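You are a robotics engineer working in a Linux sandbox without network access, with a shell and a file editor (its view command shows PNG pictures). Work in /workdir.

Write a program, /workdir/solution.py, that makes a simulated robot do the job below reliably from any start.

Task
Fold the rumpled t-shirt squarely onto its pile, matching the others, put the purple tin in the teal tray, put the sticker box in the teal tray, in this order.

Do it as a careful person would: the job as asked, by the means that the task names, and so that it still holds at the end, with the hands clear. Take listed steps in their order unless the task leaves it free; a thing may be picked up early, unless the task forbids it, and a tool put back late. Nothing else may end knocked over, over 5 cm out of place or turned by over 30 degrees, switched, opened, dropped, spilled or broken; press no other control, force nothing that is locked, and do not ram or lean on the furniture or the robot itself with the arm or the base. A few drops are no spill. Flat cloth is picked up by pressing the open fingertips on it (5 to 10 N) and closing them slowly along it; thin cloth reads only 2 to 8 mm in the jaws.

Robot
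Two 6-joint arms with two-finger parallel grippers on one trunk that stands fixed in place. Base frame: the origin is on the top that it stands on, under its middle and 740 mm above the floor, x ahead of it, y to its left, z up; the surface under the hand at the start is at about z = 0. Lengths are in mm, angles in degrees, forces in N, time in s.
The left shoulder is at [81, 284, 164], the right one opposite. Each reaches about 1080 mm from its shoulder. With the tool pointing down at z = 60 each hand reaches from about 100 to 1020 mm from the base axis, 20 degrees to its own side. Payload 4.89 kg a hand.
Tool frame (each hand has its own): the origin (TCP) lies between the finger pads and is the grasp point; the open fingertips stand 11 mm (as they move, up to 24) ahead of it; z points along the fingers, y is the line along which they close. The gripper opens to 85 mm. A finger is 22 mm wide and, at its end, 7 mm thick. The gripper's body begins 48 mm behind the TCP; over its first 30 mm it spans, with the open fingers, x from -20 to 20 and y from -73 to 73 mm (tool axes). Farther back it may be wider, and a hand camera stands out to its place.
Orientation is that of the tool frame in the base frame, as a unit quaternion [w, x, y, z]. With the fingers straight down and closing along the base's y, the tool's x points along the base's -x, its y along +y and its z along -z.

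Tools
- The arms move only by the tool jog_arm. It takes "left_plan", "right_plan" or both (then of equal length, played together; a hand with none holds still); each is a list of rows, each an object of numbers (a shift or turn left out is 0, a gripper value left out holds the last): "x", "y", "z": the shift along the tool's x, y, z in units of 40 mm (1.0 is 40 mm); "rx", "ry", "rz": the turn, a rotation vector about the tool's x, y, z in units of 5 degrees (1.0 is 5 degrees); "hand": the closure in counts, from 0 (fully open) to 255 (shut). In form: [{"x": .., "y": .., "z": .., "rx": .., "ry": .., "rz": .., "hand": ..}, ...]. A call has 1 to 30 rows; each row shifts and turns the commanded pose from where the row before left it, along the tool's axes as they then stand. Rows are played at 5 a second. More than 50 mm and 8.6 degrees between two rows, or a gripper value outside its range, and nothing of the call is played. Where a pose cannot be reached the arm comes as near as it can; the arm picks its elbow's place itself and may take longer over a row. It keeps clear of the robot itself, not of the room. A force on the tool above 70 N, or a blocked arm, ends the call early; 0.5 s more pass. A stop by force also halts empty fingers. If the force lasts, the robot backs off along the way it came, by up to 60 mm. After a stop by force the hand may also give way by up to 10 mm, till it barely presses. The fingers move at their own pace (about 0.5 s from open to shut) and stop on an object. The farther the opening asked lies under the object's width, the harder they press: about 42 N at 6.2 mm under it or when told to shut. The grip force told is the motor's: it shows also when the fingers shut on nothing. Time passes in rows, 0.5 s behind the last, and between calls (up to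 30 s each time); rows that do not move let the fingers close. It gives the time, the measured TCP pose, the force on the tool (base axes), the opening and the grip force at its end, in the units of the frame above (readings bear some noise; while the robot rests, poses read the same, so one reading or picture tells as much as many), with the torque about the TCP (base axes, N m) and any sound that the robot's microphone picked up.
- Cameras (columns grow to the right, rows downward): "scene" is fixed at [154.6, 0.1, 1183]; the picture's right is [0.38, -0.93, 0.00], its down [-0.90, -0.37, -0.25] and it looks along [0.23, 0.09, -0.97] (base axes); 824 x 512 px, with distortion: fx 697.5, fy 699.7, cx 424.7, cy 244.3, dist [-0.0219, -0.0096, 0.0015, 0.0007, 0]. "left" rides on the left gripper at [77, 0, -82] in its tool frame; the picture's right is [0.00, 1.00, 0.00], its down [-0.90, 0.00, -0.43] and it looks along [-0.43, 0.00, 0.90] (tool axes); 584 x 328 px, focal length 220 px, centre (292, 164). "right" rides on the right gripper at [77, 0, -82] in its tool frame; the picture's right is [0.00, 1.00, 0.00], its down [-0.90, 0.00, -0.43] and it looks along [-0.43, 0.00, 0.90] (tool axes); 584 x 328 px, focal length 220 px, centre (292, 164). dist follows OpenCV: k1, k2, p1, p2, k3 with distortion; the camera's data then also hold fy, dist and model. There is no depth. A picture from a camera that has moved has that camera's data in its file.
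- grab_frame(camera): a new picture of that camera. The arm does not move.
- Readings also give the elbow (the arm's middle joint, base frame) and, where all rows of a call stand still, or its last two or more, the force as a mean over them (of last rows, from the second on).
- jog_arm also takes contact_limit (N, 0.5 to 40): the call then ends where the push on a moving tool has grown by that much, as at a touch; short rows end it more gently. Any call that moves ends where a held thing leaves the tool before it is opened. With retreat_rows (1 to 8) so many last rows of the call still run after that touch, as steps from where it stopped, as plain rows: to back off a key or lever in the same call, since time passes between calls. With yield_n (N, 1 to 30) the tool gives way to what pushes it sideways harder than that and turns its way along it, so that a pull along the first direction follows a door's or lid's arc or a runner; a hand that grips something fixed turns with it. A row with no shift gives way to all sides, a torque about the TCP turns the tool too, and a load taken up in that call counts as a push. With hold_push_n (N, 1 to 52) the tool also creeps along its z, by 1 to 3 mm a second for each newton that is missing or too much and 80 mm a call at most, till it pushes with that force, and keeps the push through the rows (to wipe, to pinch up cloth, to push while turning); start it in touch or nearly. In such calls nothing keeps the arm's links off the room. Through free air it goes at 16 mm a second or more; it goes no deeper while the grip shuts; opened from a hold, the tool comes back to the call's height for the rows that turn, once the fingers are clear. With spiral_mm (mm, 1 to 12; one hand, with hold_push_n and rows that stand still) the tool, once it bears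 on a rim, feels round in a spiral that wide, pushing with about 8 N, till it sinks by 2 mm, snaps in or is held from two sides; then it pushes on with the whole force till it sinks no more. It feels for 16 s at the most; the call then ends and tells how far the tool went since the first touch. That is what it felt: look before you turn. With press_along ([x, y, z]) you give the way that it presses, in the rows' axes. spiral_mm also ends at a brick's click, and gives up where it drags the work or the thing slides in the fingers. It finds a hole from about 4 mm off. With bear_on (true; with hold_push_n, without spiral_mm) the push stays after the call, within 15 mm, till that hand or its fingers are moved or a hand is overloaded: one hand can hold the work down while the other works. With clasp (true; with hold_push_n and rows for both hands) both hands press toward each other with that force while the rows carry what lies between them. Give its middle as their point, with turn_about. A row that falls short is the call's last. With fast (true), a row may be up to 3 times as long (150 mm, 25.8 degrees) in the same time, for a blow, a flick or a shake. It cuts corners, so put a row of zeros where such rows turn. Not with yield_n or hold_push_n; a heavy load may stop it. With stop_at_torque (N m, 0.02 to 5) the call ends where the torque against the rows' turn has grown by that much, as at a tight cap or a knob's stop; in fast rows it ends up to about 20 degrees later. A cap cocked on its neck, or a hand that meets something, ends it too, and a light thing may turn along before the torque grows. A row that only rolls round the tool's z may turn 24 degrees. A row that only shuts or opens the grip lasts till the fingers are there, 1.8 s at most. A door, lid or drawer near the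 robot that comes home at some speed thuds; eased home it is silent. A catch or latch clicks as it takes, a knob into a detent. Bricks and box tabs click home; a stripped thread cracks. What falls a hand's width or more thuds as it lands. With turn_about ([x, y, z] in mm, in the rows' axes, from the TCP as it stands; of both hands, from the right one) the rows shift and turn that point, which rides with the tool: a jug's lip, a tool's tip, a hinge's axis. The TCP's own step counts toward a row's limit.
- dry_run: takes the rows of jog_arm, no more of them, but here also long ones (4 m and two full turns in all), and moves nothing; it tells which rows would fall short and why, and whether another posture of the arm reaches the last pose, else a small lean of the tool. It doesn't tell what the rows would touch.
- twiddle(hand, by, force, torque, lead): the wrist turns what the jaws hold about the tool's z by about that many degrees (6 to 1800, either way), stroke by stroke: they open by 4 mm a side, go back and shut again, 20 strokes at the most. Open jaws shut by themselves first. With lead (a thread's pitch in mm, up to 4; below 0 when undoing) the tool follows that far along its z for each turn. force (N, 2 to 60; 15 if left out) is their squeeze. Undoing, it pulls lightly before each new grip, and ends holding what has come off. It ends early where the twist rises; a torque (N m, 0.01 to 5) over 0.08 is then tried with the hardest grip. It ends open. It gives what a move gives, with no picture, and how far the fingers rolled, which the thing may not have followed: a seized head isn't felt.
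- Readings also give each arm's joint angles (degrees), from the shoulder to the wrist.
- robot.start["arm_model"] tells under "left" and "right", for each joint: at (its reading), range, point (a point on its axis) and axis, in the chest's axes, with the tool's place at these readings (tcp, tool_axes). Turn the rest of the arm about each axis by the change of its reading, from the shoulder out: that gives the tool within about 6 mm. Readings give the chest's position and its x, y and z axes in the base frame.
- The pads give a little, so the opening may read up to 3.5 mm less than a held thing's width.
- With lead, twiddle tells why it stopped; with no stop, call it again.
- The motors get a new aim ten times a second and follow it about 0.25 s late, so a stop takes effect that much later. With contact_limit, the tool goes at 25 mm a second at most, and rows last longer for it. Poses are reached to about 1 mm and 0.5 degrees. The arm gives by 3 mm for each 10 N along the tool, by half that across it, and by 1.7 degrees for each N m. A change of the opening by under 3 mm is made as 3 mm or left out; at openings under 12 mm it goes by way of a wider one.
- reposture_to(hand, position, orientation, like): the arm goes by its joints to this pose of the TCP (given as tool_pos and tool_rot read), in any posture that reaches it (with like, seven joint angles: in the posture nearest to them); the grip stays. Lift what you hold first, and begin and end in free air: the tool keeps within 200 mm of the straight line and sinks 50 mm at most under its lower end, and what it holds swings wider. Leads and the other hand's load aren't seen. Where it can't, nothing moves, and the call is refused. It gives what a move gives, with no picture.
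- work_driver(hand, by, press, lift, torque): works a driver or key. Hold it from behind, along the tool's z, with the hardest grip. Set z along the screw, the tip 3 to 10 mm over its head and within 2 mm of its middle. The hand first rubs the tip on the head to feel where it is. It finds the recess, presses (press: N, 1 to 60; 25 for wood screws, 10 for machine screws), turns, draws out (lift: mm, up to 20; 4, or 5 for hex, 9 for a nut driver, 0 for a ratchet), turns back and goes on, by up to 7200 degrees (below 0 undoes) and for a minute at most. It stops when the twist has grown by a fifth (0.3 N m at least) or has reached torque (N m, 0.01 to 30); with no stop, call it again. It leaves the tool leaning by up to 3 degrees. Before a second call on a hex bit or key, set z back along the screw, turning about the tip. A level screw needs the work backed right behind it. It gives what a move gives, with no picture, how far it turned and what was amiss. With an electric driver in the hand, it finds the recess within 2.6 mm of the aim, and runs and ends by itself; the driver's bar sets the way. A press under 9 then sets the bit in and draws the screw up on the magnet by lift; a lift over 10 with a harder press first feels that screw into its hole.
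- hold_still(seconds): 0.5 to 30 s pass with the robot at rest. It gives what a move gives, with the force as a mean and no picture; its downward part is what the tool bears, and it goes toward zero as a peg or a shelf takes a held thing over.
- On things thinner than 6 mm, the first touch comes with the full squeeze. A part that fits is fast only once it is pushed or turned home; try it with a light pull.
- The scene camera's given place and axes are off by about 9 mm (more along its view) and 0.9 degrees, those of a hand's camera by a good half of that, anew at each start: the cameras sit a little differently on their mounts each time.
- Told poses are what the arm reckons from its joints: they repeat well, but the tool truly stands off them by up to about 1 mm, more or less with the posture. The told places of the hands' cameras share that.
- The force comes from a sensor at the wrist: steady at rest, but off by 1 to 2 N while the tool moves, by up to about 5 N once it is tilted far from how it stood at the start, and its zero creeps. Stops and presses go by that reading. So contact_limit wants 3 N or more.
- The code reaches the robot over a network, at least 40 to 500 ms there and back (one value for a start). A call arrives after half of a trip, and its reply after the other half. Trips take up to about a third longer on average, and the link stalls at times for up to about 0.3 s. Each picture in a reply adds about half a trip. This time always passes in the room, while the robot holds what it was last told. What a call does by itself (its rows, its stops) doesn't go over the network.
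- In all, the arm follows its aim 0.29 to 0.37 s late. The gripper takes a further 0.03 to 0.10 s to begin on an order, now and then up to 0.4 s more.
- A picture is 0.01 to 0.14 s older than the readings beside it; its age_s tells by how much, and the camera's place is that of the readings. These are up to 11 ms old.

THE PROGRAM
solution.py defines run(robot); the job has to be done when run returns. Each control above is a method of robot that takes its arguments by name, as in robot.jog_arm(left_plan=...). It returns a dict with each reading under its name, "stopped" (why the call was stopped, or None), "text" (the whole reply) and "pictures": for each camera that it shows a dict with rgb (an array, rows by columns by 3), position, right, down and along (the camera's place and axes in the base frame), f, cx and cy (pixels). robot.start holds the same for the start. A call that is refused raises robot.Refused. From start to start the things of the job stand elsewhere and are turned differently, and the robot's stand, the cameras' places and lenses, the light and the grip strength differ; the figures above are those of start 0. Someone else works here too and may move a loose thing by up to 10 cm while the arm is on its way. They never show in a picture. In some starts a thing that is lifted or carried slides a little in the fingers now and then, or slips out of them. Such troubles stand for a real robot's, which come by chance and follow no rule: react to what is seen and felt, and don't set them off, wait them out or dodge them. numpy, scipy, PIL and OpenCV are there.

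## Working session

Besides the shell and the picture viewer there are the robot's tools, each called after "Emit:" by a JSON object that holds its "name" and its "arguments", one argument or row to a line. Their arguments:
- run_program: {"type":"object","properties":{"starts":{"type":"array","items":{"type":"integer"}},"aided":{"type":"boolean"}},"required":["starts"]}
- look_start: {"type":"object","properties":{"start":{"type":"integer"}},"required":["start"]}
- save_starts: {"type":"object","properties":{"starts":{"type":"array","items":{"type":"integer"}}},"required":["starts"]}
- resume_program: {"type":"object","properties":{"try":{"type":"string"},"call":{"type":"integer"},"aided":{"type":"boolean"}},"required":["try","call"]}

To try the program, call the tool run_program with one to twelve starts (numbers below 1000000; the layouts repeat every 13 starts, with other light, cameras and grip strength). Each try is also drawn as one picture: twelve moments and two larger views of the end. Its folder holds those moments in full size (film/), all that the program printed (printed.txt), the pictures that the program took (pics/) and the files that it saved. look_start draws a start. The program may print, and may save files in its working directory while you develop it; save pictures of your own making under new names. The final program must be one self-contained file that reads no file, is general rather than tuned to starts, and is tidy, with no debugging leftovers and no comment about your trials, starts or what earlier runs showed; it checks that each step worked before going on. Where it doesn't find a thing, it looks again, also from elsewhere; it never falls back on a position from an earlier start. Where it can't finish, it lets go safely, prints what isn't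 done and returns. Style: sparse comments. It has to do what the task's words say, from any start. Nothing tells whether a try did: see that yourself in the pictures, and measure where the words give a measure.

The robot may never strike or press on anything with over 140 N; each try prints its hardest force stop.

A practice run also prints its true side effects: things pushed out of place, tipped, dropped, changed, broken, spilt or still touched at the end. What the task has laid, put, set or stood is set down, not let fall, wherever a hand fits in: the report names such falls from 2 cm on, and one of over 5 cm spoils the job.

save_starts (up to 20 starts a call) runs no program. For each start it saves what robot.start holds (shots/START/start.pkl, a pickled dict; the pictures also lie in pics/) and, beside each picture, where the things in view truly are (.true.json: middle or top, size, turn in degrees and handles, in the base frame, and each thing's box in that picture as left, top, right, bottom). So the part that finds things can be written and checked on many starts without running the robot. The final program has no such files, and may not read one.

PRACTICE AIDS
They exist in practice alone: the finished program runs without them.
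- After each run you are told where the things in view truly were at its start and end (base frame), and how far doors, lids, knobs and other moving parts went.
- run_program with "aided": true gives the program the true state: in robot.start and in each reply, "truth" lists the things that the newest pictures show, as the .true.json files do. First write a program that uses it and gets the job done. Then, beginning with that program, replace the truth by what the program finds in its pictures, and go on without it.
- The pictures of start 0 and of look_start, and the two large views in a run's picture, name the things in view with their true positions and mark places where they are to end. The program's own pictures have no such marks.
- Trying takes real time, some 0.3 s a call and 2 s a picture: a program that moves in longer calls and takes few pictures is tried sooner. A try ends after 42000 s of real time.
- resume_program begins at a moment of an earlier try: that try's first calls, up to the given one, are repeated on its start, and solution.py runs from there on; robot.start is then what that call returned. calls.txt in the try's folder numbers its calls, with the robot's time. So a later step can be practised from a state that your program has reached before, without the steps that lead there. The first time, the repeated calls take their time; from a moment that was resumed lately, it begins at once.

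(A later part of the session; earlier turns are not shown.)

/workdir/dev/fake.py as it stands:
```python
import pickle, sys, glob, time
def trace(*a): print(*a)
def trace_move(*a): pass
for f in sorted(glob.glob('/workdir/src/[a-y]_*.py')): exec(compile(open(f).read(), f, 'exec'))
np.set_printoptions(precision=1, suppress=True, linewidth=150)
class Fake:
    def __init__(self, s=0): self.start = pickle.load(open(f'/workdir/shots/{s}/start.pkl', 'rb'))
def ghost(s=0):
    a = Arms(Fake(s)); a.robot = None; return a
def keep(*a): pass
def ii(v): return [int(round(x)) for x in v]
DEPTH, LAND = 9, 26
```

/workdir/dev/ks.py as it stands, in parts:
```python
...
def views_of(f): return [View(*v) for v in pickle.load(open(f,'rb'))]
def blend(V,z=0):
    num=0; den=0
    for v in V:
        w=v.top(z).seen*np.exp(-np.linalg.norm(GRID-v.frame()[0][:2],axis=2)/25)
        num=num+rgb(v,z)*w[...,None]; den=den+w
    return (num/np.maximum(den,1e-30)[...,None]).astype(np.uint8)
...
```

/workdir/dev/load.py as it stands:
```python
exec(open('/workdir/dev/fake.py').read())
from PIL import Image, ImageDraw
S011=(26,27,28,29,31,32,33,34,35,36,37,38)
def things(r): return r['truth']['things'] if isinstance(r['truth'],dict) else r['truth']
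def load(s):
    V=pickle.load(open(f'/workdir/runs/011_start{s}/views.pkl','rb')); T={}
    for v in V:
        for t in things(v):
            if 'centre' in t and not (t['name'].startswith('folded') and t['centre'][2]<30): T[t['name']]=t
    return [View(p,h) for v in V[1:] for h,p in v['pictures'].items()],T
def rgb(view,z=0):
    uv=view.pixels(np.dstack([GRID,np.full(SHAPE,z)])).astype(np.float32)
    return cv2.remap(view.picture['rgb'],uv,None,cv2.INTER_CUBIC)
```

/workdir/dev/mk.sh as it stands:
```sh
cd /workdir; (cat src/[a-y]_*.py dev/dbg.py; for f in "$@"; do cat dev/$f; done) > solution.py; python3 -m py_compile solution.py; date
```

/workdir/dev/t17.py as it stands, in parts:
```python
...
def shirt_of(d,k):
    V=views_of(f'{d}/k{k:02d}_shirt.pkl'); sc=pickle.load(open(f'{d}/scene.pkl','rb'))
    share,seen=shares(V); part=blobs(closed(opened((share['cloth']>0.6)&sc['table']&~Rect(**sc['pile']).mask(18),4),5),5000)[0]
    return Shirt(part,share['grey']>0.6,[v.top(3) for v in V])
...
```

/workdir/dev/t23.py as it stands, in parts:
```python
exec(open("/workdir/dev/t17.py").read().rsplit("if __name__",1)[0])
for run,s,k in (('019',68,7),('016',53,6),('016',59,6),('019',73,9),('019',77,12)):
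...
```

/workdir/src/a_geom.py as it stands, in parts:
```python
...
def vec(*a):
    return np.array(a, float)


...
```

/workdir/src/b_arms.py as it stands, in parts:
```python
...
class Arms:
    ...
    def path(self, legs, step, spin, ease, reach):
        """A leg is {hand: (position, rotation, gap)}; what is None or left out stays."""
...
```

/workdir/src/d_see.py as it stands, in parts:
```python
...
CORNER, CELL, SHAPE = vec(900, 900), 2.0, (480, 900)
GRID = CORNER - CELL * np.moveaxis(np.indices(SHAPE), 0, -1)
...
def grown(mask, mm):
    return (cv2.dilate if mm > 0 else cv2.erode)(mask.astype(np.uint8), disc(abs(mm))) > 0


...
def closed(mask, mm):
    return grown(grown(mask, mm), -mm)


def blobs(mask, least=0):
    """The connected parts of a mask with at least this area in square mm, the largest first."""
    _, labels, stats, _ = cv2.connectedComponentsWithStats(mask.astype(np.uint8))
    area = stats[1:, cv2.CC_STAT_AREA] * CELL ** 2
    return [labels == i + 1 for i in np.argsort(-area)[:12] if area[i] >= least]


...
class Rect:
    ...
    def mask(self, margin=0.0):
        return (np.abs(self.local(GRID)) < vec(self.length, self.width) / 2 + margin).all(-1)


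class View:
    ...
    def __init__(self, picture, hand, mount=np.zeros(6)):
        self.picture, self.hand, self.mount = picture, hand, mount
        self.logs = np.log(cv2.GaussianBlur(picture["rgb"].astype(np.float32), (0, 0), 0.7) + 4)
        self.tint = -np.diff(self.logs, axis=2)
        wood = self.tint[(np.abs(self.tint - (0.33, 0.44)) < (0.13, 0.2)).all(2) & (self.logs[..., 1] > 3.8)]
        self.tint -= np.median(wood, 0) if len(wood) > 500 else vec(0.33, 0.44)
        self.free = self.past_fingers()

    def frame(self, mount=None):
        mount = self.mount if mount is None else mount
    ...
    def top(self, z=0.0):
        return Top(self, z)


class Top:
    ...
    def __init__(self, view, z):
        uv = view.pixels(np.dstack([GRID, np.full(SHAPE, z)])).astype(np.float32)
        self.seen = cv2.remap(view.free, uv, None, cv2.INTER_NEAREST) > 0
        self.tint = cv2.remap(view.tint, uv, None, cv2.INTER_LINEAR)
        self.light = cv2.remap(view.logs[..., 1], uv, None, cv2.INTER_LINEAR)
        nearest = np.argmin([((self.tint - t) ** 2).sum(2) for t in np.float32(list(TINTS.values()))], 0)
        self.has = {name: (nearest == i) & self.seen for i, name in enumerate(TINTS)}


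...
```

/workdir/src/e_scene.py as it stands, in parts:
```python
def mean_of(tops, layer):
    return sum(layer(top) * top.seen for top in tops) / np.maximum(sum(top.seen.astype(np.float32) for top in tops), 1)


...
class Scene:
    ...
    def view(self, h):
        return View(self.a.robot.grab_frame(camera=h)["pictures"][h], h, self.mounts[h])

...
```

View /workdir/pics/v.png

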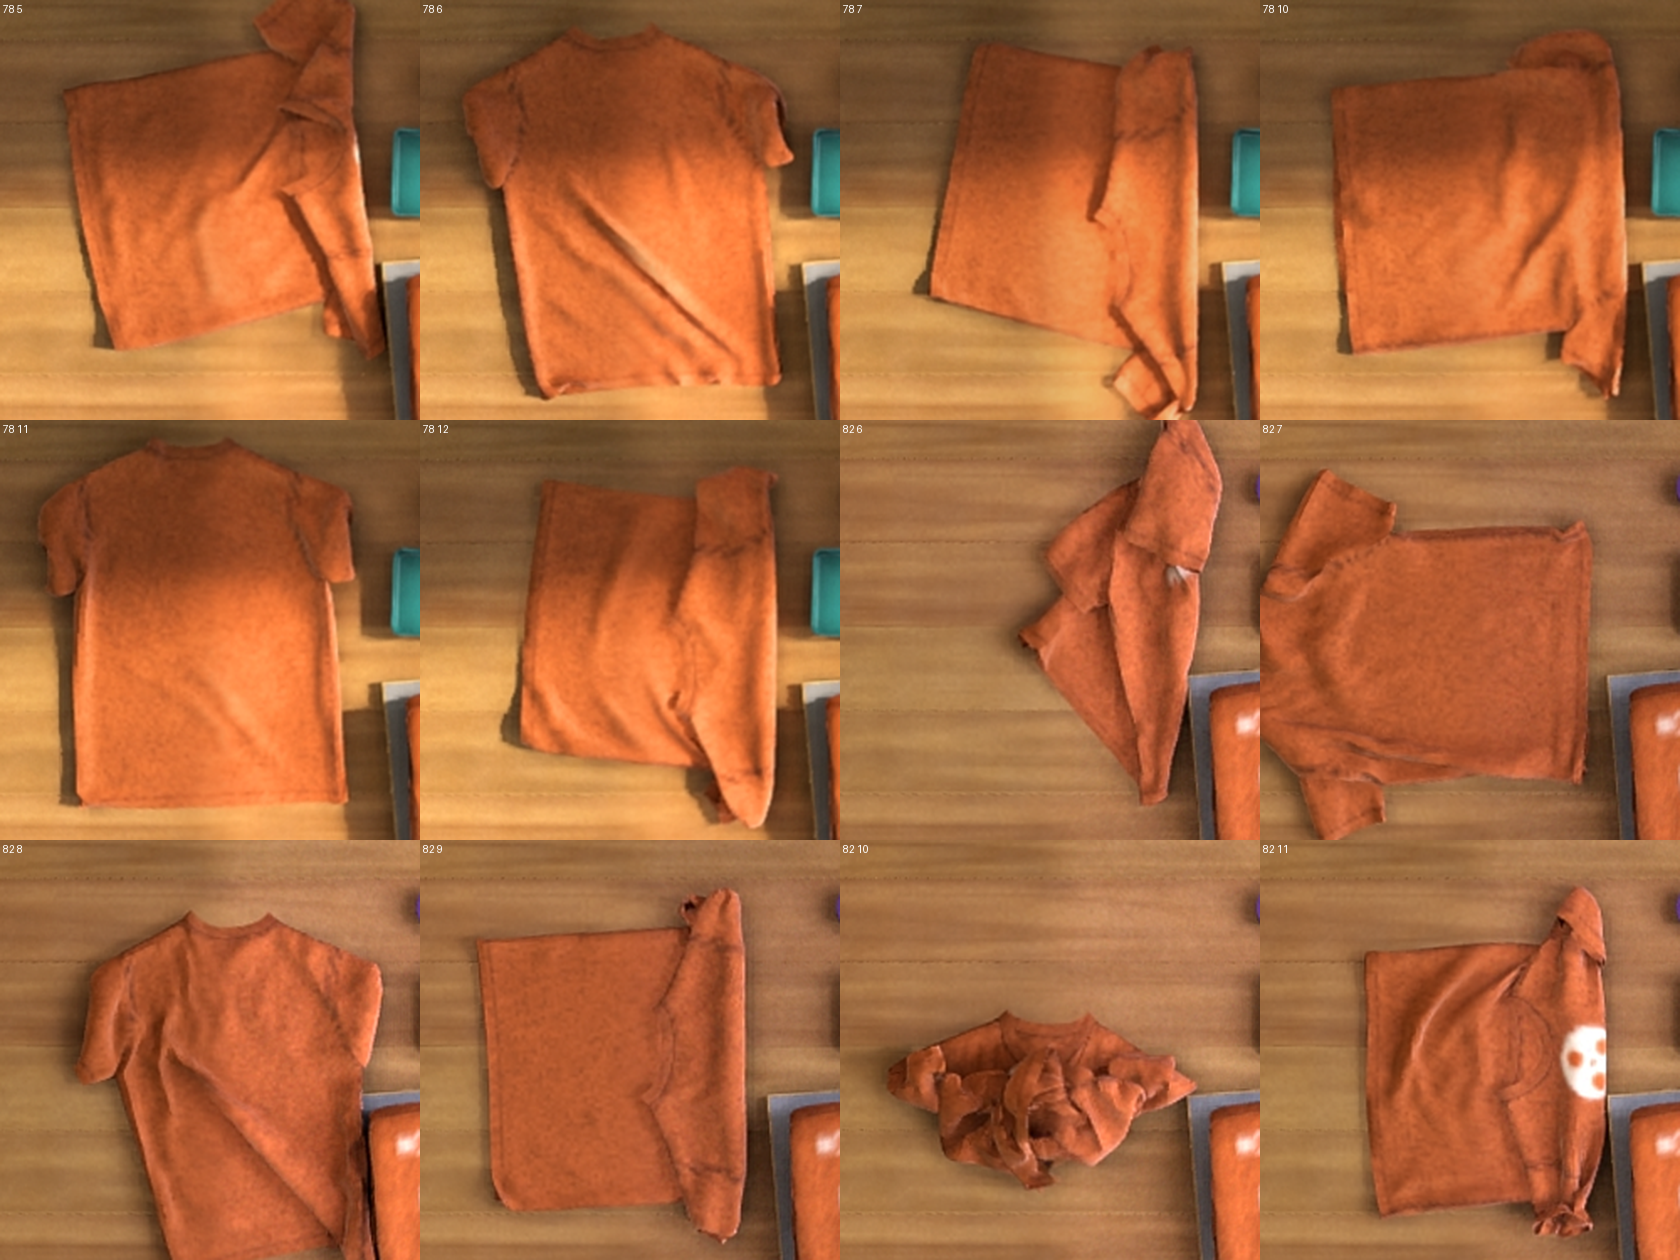

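```bash
cd /workdir; for r in "78 #9[3-9]|#10[0-1]" "82 #14[5-9]|#150" "82 #18[5-9]|#190"; do set -- $r; s=$1; shift; echo == $s; grep -E -A1 "^    ($*) " runs/020_start$s/log.txt | grep -v "^--" | sed 's/ w=[0-9]*//' | cut -c1-200; done; cat dev/t17.py; sed -n 1,30p dev/ks.py
```

```text
== 78
    #93 t=155.9 n=3  | l [741, 177, 503] e=[-1, -2, -2] F=[-0.4, -0.4, -0.5] g=2.9/10.4 | r [746, -108, 498] e=[4, 0, -7] F=[0.5, 0.0, -0.2] g=2.4/11.5  
           [[752, -119, 471], [745, 193, 482], [737, 216, 128], [748, -135, 136]] [765, 58, 75] 0.13 493.0
    #94 t=157.2 n=3  | l [741, 182, 503] e=[-1, -2, -2] F=[-0.3, -1.8, -0.2] g=2.9/9.3 | r [746, -113, 498] e=[4, 0, -7] F=[0.4, 1.0, 0.0] g=2.4/11.8  
           [[752, -124, 471], [745, 199, 482], [741, 215, 130], [749, -135, 137]] [757, 58, 77] 0.13 493.0
    #95 t=161.4 n=17  | l [248, 187, 40] e=[-2, 2, -2] F=[-0.1, -2.7, -0.7] g=2.9/9.4 | r [250, -113, 38] e=[-1, 0, -4] F=[0.5, 2.8, 0.0] g=2.4/11.5  
           [[248, -127, 14], [247, 205, 20], [548, 198, 1], [530, -142, 3]] [646, 55, 6] 0.89 33.0
    #96 t=162.5 n=1  | l [249, 186, 39] e=[-1, 1, -3] F=[0.2, -0.1, -0.4] g=29.9/0.1 | r [251, -112, 40] e=[1, 0, -2] F=[0.5, 0.2, -0.5] g=29.7/0.1  
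           [[244, -140, 2], [221, 140, 15], [539, 199, 1], [531, -143, 3]] [644, 56, 5] 0.88 27.0
    #97 t=163.7 n=2  | l [248, 186, 124] e=[-1, 1, -3] F=[-0.6, -0.4, -0.5] g=29.9/0.0 | r [251, -113, 123] e=[1, 0, -4] F=[0.0, -0.1, 0.0] g=29.7/0.1  
           [[244, -140, 2], [221, 140, 15], [539, 199, 1], [531, -143, 3]] [644, 56, 5] 0.88 27.0
    #99 t=164.7 n=1  | l [249, 186, 148] e=[-1, 1, -2] F=[-0.7, 0.2, -0.6] g=29.9/0.1 | r [251, -114, 147] e=[1, -1, -3] F=[0.5, 0.1, -0.9] g=29.7/0.0  
           [[244, -140, 2], [221, 140, 15], [539, 199, 1], [531, -143, 3]] [644, 56, 5] 0.88 27.0
    #101 t=170.7 n=26  | l [448, 194, 438] e=[-2, -2, -2] F=[-0.7, -0.2, -0.3] g=85.1/0.0 | r [454, -124, 435] e=[4, 0, -5] F=[-0.3, 0.4, -0.5] g=85.1/0.1  
           [[244, -140, 2], [221, 140, 15], [539, 199, 1], [531, -143, 3]] [644, 56, 5] 0.88 27.0
== 82
    #145 t=249.6 n=1  | l [250, 188, 39] e=[0, 0, -3] F=[0.0, -1.0, -0.1] g=29.6/0.1 | r [250, -111, 40] e=[0, -1, -2] F=[0.2, 0.2, 0.1] g=29.6/0.1  
           [[236, -124, 31], [237, 175, 16], [524, 185, 1], [543, -100, 1]] [641, 58, 2] 0.88 32.0
    #146 t=250.8 n=2  | l [250, 189, 124] e=[0, 1, -3] F=[-0.2, -0.7, -0.2] g=29.6/0.1 | r [250, -111, 125] e=[0, -1, -2] F=[-0.7, -0.4, -0.3] g=29.6/0.1  
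           [[236, -123, 116], [208, 152, 11], [506, 175, 1], [530, -109, 1]] [626, 47, 2] 0.86 116.0
    #148 t=251.9 n=1  | l [250, 189, 147] e=[0, 1, -3] F=[-0.5, -0.8, -0.2] g=29.6/0.0 | r [250, -111, 148] e=[1, -1, -2] F=[-0.1, 0.8, 0.0] g=29.6/0.0  
           [[236, -123, 139], [199, 139, 11], [496, 169, 1], [522, -115, 1]] [617, 41, 2] 0.85 139.0
    #150 t=258.0 n=26  | l [451, 199, 437] e=[1, 0, -3] F=[-0.6, -0.8, -0.4] g=85.1/0.1 | r [452, -120, 437] e=[2, 1, -3] F=[-0.4, 0.8, -0.3] g=85.1/0.0  
           [[176, -156, 44], [175, 71, 11], [465, 145, 1], [492, -129, 1]] [586, 20, 2] 0.79 44.0
== 82
    #185 t=330.0 n=1  | l [250, 190, 41] e=[0, 2, -1] F=[0.5, -1.2, 0.1] g=29.6/0.1 | r [250, -110, 39] e=[0, 0, -3] F=[0.1, -0.3, 0.2] g=30.4/0.0  
           [[224, 201, 19], [236, -122, 23], [573, -118, 10], [581, 175, 19]] [651, 27, 2] 0.92 27.0
    #186 t=331.2 n=2  | l [249, 188, 126] e=[-1, 0, -1] F=[-0.2, -1.1, -0.5] g=30.0/0.1 | r [250, -111, 124] e=[0, -1, -3] F=[-0.3, -0.1, 0.1] g=30.4/0.1  
           [[223, 199, 105], [237, -123, 108], [549, -111, 10], [553, 180, 19]] [626, 34, 2] 0.86 111.0
    #188 t=332.2 n=1  | l [249, 188, 149] e=[-1, 0, -1] F=[0.3, -0.7, -0.8] g=30.0/0.0 | r [250, -111, 147] e=[0, -1, -3] F=[-0.1, 0.2, -0.6] g=30.4/0.0  
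           [[223, 200, 128], [237, -123, 131], [537, -110, 10], [539, 182, 19]] [612, 36, 2] 0.83 134.0
    #190 t=338.4 n=26  | l [450, 198, 438] e=[0, -2, -2] F=[-0.8, -0.3, -0.6] g=85.1/0.2 | r [450, -122, 436] e=[0, -1, -4] F=[-0.4, 0.1, 0.1] g=85.1/0.0  
           [[286, 41, 3], [439, 19, 36], [405, -95, 9], [426, 198, 6]] [471, 43, 2] 0.32 71.0
exec(open('/workdir/dev/ks.py').read().split("if __name__")[0])
def shirt_of(d,k):
    V=views_of(f'{d}/k{k:02d}_shirt.pkl'); sc=pickle.load(open(f'{d}/scene.pkl','rb'))
    share,seen=shares(V); part=blobs(closed(opened((share['cloth']>0.6)&sc['table']&~Rect(**sc['pile']).mask(18),4),5),5000)[0]
    return Shirt(part,share['grey']>0.6,[v.top(3) for v in V])
if __name__=='__main__':
  for s in (52,53,55,58,59,61,62,64):
    for k in range(3,11):
        d=f'/workdir/runs/016_start{s}'
        if not glob.glob(f'{d}/k{k:02d}_shirt.pkl'): continue
        sh=shirt_of(d,k); hem=sh.hem()
        if hem:
            print(s,k,[ii(p) for p in hem],sh.face_up(hem),[ii(p) for p in sh.sleeves(hem)]); sh.spread(hem,0)
exec(open('/workdir/dev/load.py').read())
def views_of(f): return [View(*v) for v in pickle.load(open(f,'rb'))]
def blend(V,z=0):
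    num=0; den=0
    for v in V:
        w=v.top(z).seen*np.exp(-np.linalg.norm(GRID-v.frame()[0][:2],axis=2)/25)
        num=num+rgb(v,z)*w[...,None]; den=den+w
    return (num/np.maximum(den,1e-30)[...,None]).astype(np.uint8)
def tile(f,sc,size):
    V=views_of(f)
    if 'stacked' in f or 'pile' in f:
        im=Image.fromarray(blend(V,65)); c=sc['pile']['centre']; half=100
        P=Rect(**sc['pile']); ImageDraw.Draw(im).polygon([tuple(((CORNER-P.at(a*P.length/2,b*P.width/2))/CELL)[::-1]) for a,b in ((1,1),(1,-1),(-1,-1),(-1,1))],outline='cyan')
    else: im=Image.fromarray(blend(V)); c=vec(430,sc['middle']); half=165
    r,k=((CORNER-c)/CELL).astype(int)
    return im.crop((k-half,r-half,k+half,r+half)).resize((size,size),Image.LANCZOS)
if __name__=='__main__':
    run=sys.argv[1]; starts=sys.argv[2].split(','); size=int(sys.argv[3]) if len(sys.argv)>3 else 200
    sl=slice(*[int(x) if x else None for x in sys.argv[4].split(':')]) if len(sys.argv)>4 else slice(None)
    per=1800//size; rows=[]
    for s in starts:
        d=f'/workdir/runs/{run}_start{s}'
        sc=pickle.load(open(d+'/scene.pkl','rb'))
        fs=[f for f in sorted(glob.glob(d+'/k*.pkl')) if f.endswith(('shirt.pkl','stacked.pkl'))][sl]
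        T=[]
        for f in fs:
            t=tile(f,sc,size); ImageDraw.Draw(t).text((3,3),f'{s} {f.split("/")[-1][1:3]}'); T.append(t)
        rows+=[T[i:i+per] for i in range(0,len(T),per)]
    if len(sys.argv)>5:
        T=sum(rows,[]); rows=[T[i:i+per] for i in range(0,len(T),per)]
```

```bash
cd /workdir; sh dev/mk.sh >/dev/null; cat dev/load.py; cat > dev/t24.py <<'E'
exec(open('/workdir/dev/t17.py').read().split("if __name__=='__main__':\n  for")[0])
T=[]
for item in sys.argv[1:]:
    d,k=item.split(':'); d='/workdir/runs/'+d.replace('_','_start'); k=int(k)
    V=views_of(f'{d}/k{k:02d}_shirt.pkl'); sh=shirt_of(d,k)
    im=blend(V).copy(); m=sh.mask&~grown(sh.mask,-2); im[m]=(0,255,255)
    r,c=((CORNER-vec(440,40))/CELL).astype(int)
    row=[cv2.resize(im[r-160:r+160,c-160:c+160],(328,328))]+[v.picture['rgb'] for v in V[:2]]
    T.append(np.hstack(row))
Image.fromarray(np.vstack(T)).save('/workdir/pics/v.png')
E
python3 dev/t24.py 020_78:3 020_78:6 020_78:7 020_78:11
```

```text
exec(open('/workdir/dev/fake.py').read())
from PIL import Image, ImageDraw
S011=(26,27,28,29,31,32,33,34,35,36,37,38)
def things(r): return r['truth']['things'] if isinstance(r['truth'],dict) else r['truth']
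def load(s):
    V=pickle.load(open(f'/workdir/runs/011_start{s}/views.pkl','rb')); T={}
    for v in V:
        for t in things(v):
            if 'centre' in t and not (t['name'].startswith('folded') and t['centre'][2]<30): T[t['name']]=t
    return [View(p,h) for v in V[1:] for h,p in v['pictures'].items()],T
def rgb(view,z=0):
    uv=view.pixels(np.dstack([GRID,np.full(SHAPE,z)])).astype(np.float32)
    return cv2.remap(view.picture['rgb'],uv,None,cv2.INTER_CUBIC)
```

View /workdir/pics/v.png

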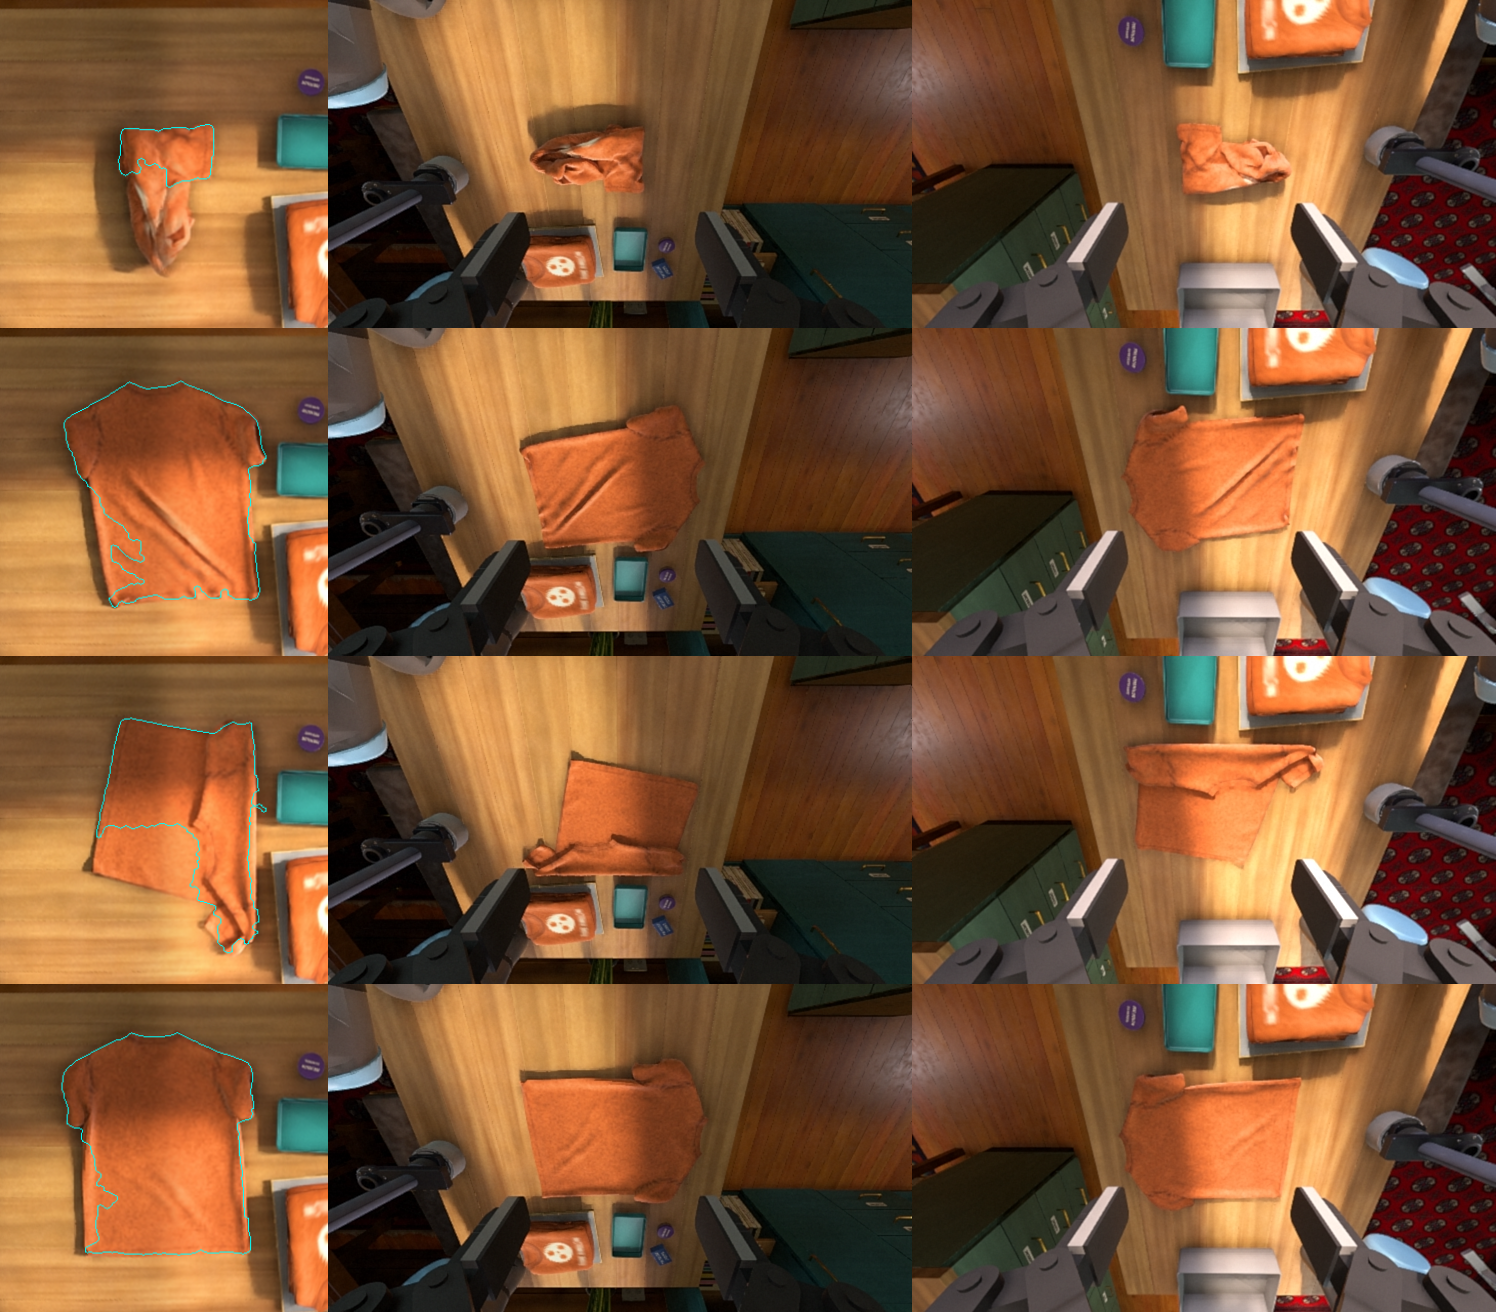

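```bash
cd /workdir; cat > dev/t25.py <<'E'
exec(open('/workdir/dev/ks.py').read().split("if __name__")[0])
V=views_of('/workdir/runs/020_start78/k11_shirt.pkl')
W=Image.new('RGB',(1536,1024),'white'); D=ImageDraw.Draw(W)
for j,v in enumerate(V[:2]):
    im=rgb(v,3).astype(float); seen=v.top(3).seen
    x,y=GRID[...,0],GRID[...,1]
    cl=(x>250)&(x<590)&(y>-105)&(y<180)&seen
    tb=(x>130)&(x<720)&(y>-130)&(y<370)&seen&~((x>215)&(x<690)&(y>-160)&(y<255))
    for m,c in ((cl,'red'),(tb,'blue')):
        p=im[m][::3]
        for r,g,b in p:
            D.point((g*2,512*j+511-r*2),c); D.point((512+g*2,512*j+511-b*2),c); D.point((1024+r*2,512*j+511-(np.log((r+4)/(g+4)))*500),c)
W.save('/workdir/pics/v.png')
E
python3 dev/t25.py
```

```text
(no output)
```

View /workdir/pics/v.png

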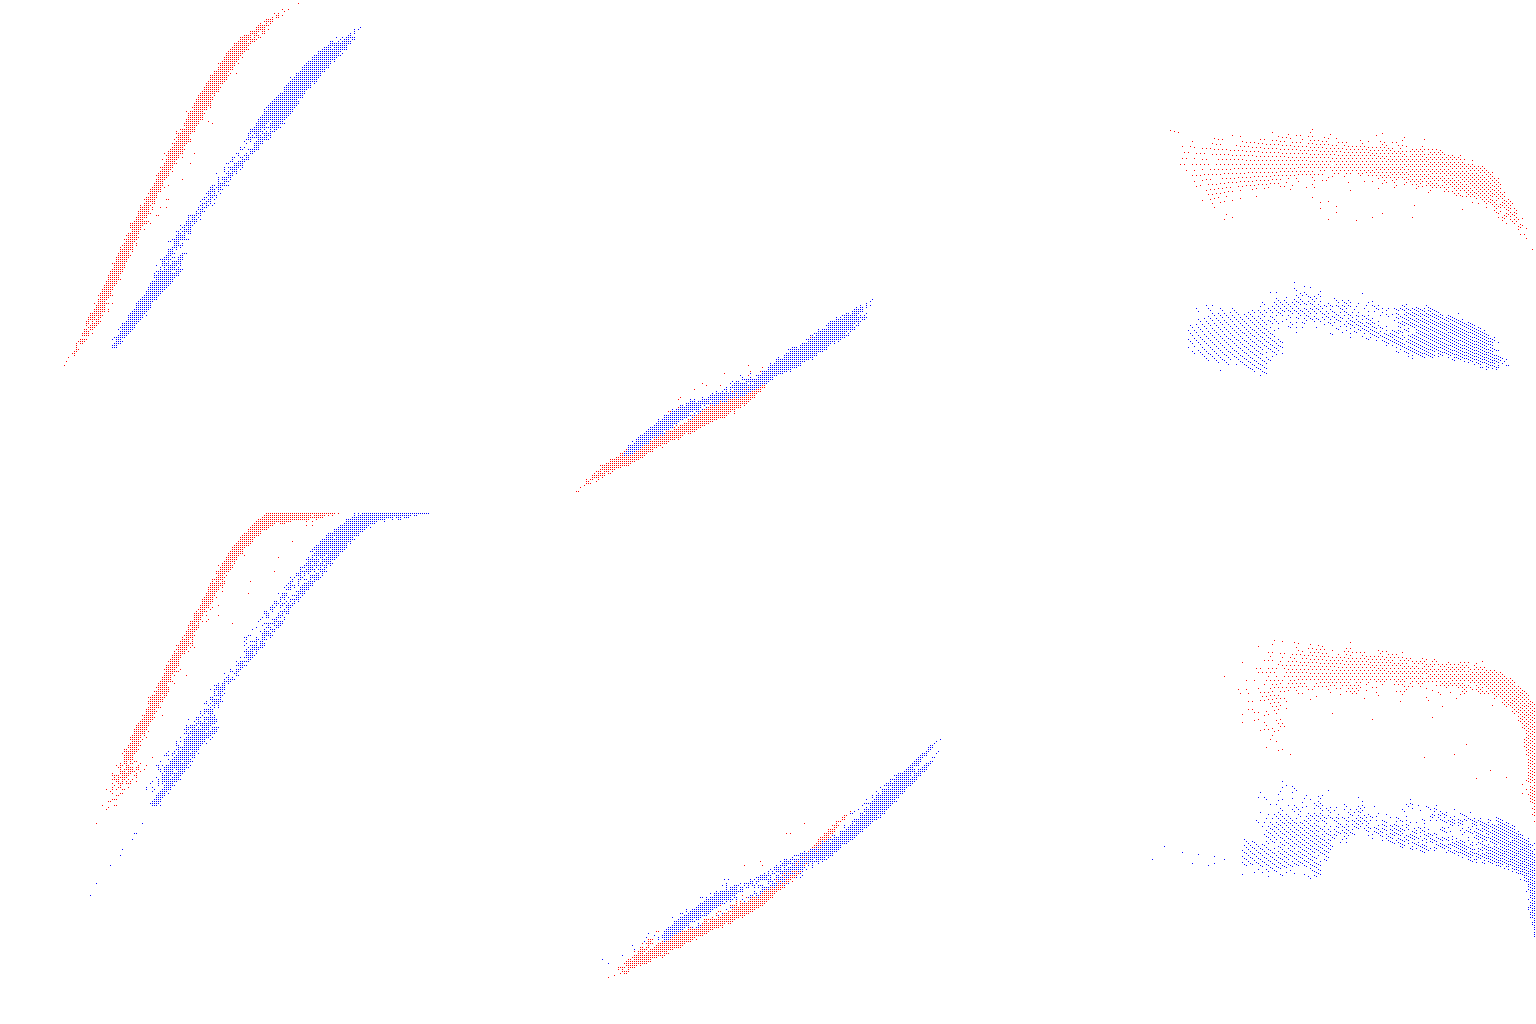

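```bash
cd /workdir; cat > dev/t26.py <<'E'
import glob,pickle,numpy as np,os
from collections import defaultdict
res=defaultdict(list)
for f in sorted(glob.glob('/workdir/runs/0*_start*/k*.pkl')):
    d=f.split('/')[-2]
    try: V=pickle.load(open(f,'rb'))
    except Exception: continue
    for v in V:
        if not isinstance(v,tuple): continue
        im=v[0]['rgb'].astype(int); r,g,b=im[...,0],im[...,1],im[...,2]
        m=(r>=250)&(b<0.75*g)
        res[d].append((m.mean(),np.percentile(g[m],50) if m.sum()>200 else 0,np.percentile(g[m],95) if m.sum()>200 else 0,os.path.basename(f),v[1]))
for d,l in res.items():
    w=max(l)
    if w[0]>0.005: print(d,len(l),np.round(w[:3],3),w[3:], 'mean',round(np.mean([x[0] for x in l]),3))
print(len(res))
E
python3 dev/t26.py
```

```text
016_start53 32 [3.20e-02 1.34e+02 1.84e+02] ('k06_shirt.pkl', 'left') mean 0.002
016_start59 32 [4.90e-02 1.50e+02 1.96e+02] ('k05_shirt.pkl', 'left') mean 0.007
019_start66 24 [3.60e-02 1.93e+02 2.12e+02] ('k01_pile.pkl', 'right') mean 0.004
019_start75 24 [7.00e-03 1.38e+02 1.67e+02] ('k03_shirt.pkl', 'right') mean 0.001
019_start76 24 [9.00e-03 1.84e+02 1.92e+02] ('k01_pile.pkl', 'right') mean 0.001
020_start78 24 [1.23e-01 1.85e+02 2.04e+02] ('k01_pile.pkl', 'right') mean 0.038
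020_start86 26 [7.00e-03 1.42e+02 1.56e+02] ('k06_shirt.pkl', 'right') mean 0.001
40
```

```bash
cd /workdir; cp -r src /tmp/src_020; python3 - <<'E'
import re
p='src/d_see.py'; s=open(p).read()
s=s.replace('''        self.tint = -np.diff(self.logs, axis=2)
        wood = self.tint[(np.abs(self.tint - (0.33, 0.44)) < (0.13, 0.2)).all(2) & (self.logs[..., 1] > 3.8)]
        self.tint -= np.median(wood, 0) if len(wood) > 500 else vec(0.33, 0.44)
''','''        self.tint = -np.diff(self.logs, axis=2)
        self.glare = np.clip((np.exp(self.logs[..., 0]) - 244) / 14, 0, 1)  # red is clipped here
        wood = self.tint[(np.abs(self.tint - (0.33, 0.44)) < (0.13, 0.2)).all(2) & (self.logs[..., 1] > 3.8) & (self.glare == 0)]
        self.tint -= np.median(wood, 0) if len(wood) > 500 else vec(0.33, 0.44)
        self.tint[..., 0] += 0.11 * self.glare
''')
s=s.replace('''        self.tint = cv2.remap(view.tint, uv, None, cv2.INTER_LINEAR)
''','''        self.trust = self.seen * (1 - 0.8 * cv2.remap(view.glare, uv, None, cv2.INTER_LINEAR))
        self.tint = cv2.remap(view.tint, uv, None, cv2.INTER_LINEAR)
''')
s=s.replace('''    return sum(layer(top) * top.seen for top in tops) / np.maximum(sum(top.seen.astype(np.float32) for top in tops), 1)''',
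'''    return sum(layer(top) * top.trust for top in tops) / np.maximum(sum(top.trust for top in tops), 0.01)''')
open(p,'w').write(s)
E
cat dev/fake.py | head -60; sh dev/mk.sh; python3 dev/t24.py 020_78:3 020_78:7 020_78:11 016_59:5 016_53:6
```

```text
import pickle, sys, glob, time
def trace(*a): print(*a)
def trace_move(*a): pass
for f in sorted(glob.glob('/workdir/src/[a-y]_*.py')): exec(compile(open(f).read(), f, 'exec'))
np.set_printoptions(precision=1, suppress=True, linewidth=150)
class Fake:
    def __init__(self, s=0): self.start = pickle.load(open(f'/workdir/shots/{s}/start.pkl', 'rb'))
def ghost(s=0):
    a = Arms(Fake(s)); a.robot = None; return a
def keep(*a): pass
def ii(v): return [int(round(x)) for x in v]
DEPTH, LAND = 9, 26
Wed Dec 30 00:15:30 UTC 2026
```

View /workdir/pics/v.png

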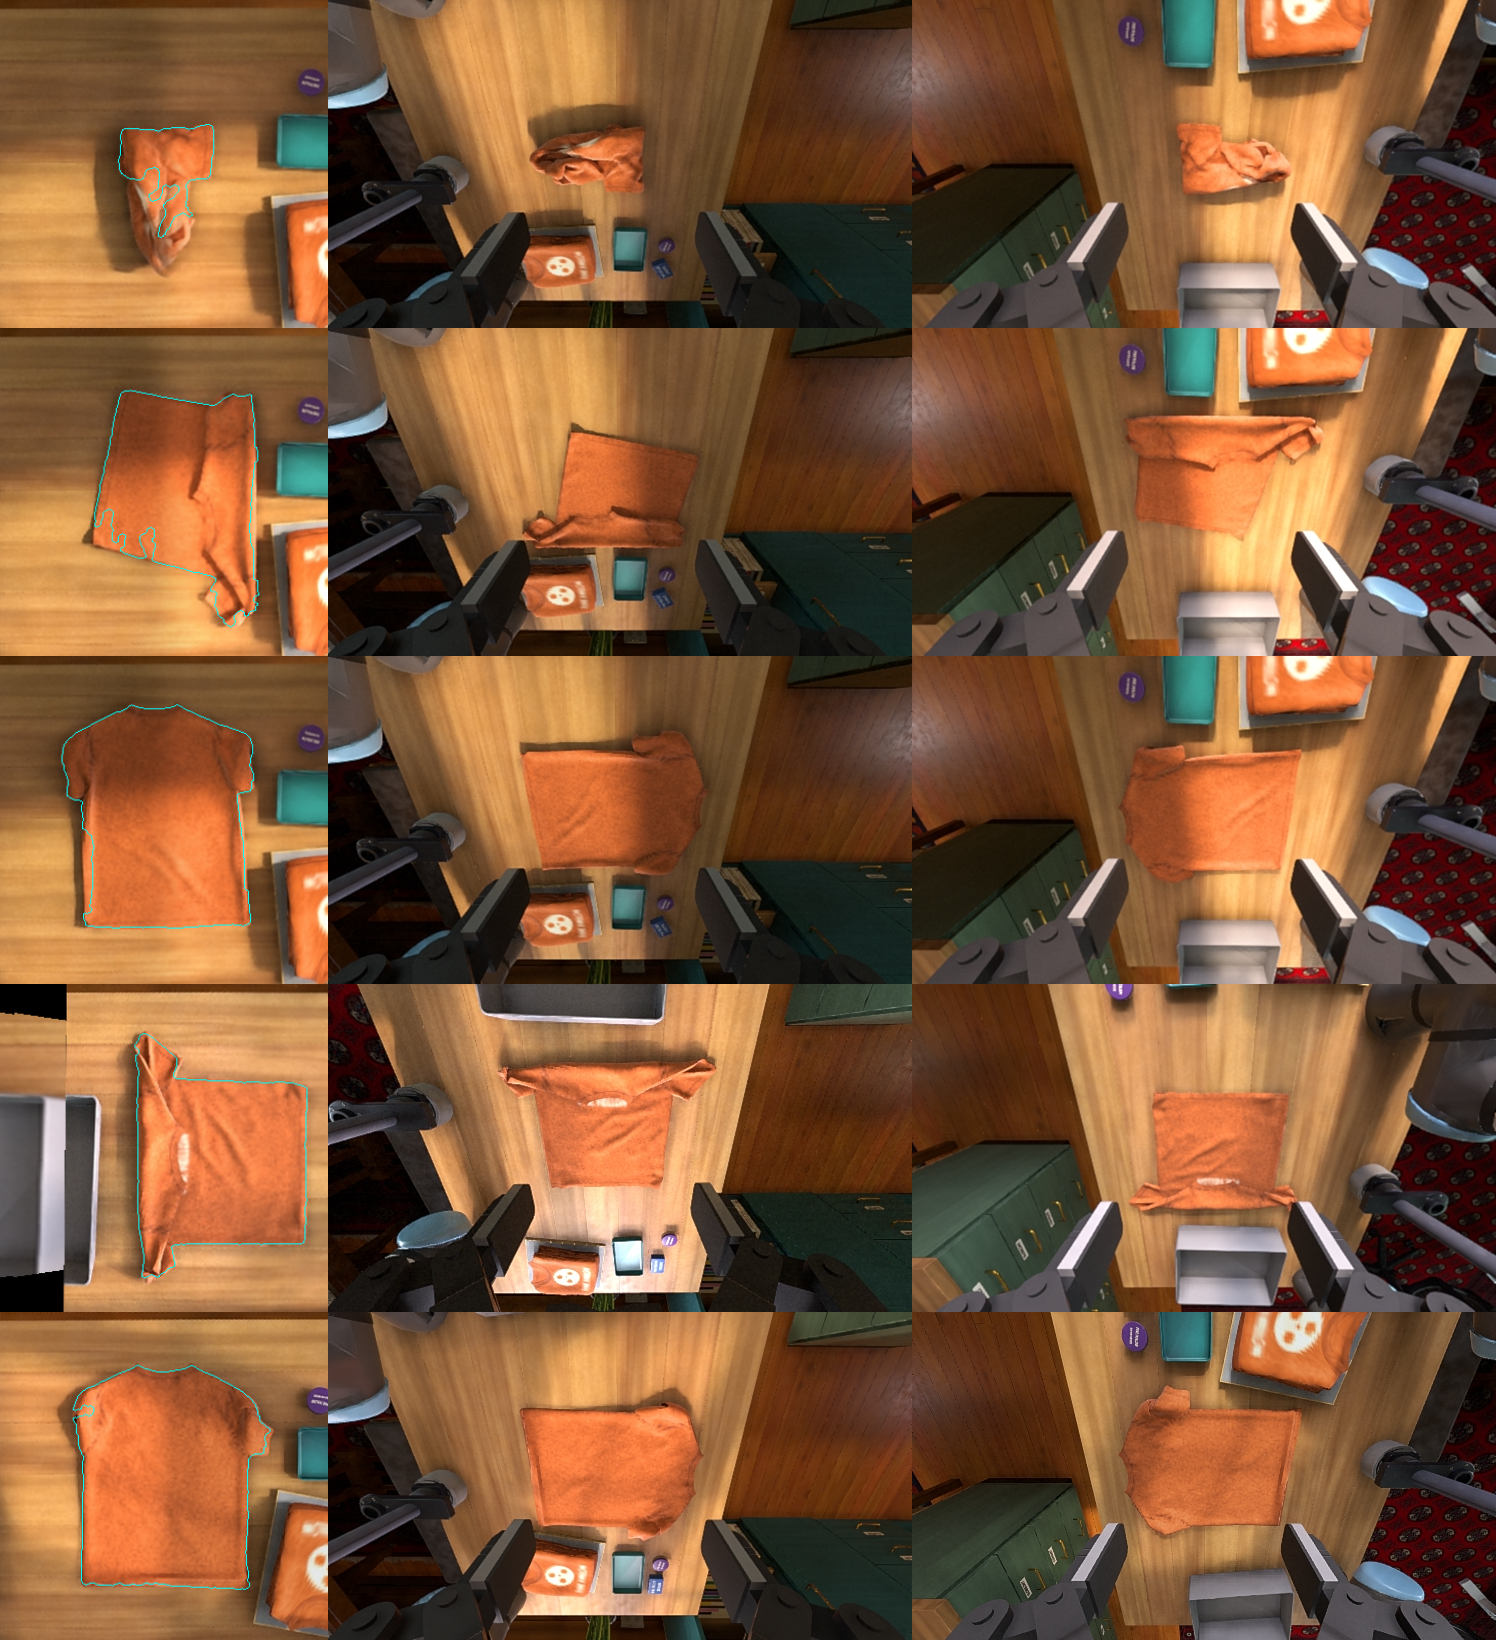

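```bash
cd /workdir; cat > dev/t27.py <<'E'
exec(open('/workdir/dev/ks.py').read().split("if __name__")[0])
items=sys.argv[1:]
W=Image.new('RGB',(1800,300*((len(items)*2+5)//6)),'white'); D=ImageDraw.Draw(W); n=0
for item in items:
    d,k=item.split(':'); d='/workdir/runs/'+d.replace('_','_start'); k=int(k)
    V=views_of(f'{d}/k{k:02d}_shirt.pkl'); sc=pickle.load(open(f'{d}/scene.pkl','rb'))
    tops=[v.top(3) for v in V[:2]]
    lane=sc['table']&(sc['heights']==0)&~Rect(**sc['pile']).mask(40)&(GRID[...,0]>150)&(GRID[...,1]>sc['right'])&(GRID[...,1]<sc['left']-60)
    anyc=blobs(ndi.binary_fill_holes(closed((tops[0].has['cloth']|tops[1].has['cloth'])&lane,6)))[0]
    cl=grown(anyc,-14); tb=lane&~grown(anyc,16)
    for t in tops:
        ox,oy=n%6*300,n//6*300; n+=1
        P=lambda a,b:(ox+110+a*350,oy+130-b*350)
        for m,c in ((tb,'blue'),(cl,'red')):
            for a,b in t.tint[m&t.seen][::4]:
                if abs(a)<0.5 and -0.48<b<0.37 and a>-0.3: D.point(P(a,b),c)
        D.line([P(0.16+0.04,-0.3),P(0.16-0.035,0.3)],'black'); D.line([P(0.16-0.3*0.9,-0.3+0.02),P(0.16+0.3*0.9,0.32)],'green')
        D.text((ox+3,oy+3),item,'black'); D.rectangle((ox,oy,ox+300,oy+300),outline='grey')
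W.save('/workdir/pics/v.png')
E
python3 dev/t27.py 020_78:3 020_78:7 020_78:11 016_59:5 016_53:6 020_79:7 020_81:6 020_82:8 020_85:6 020_86:6 019_75:3 019_66:6
```

```text
Traceback (most recent call last):
  File "/workdir/dev/t27.py", line 6, in <module>
    V=views_of(f'{d}/k{k:02d}_shirt.pkl'); sc=pickle.load(open(f'{d}/scene.pkl','rb'))
  File "<string>", line 2, in views_of
FileNotFoundError: [Errno 2] No such file or directory: '/workdir/runs/020_start79/k07_shirt.pkl'
```

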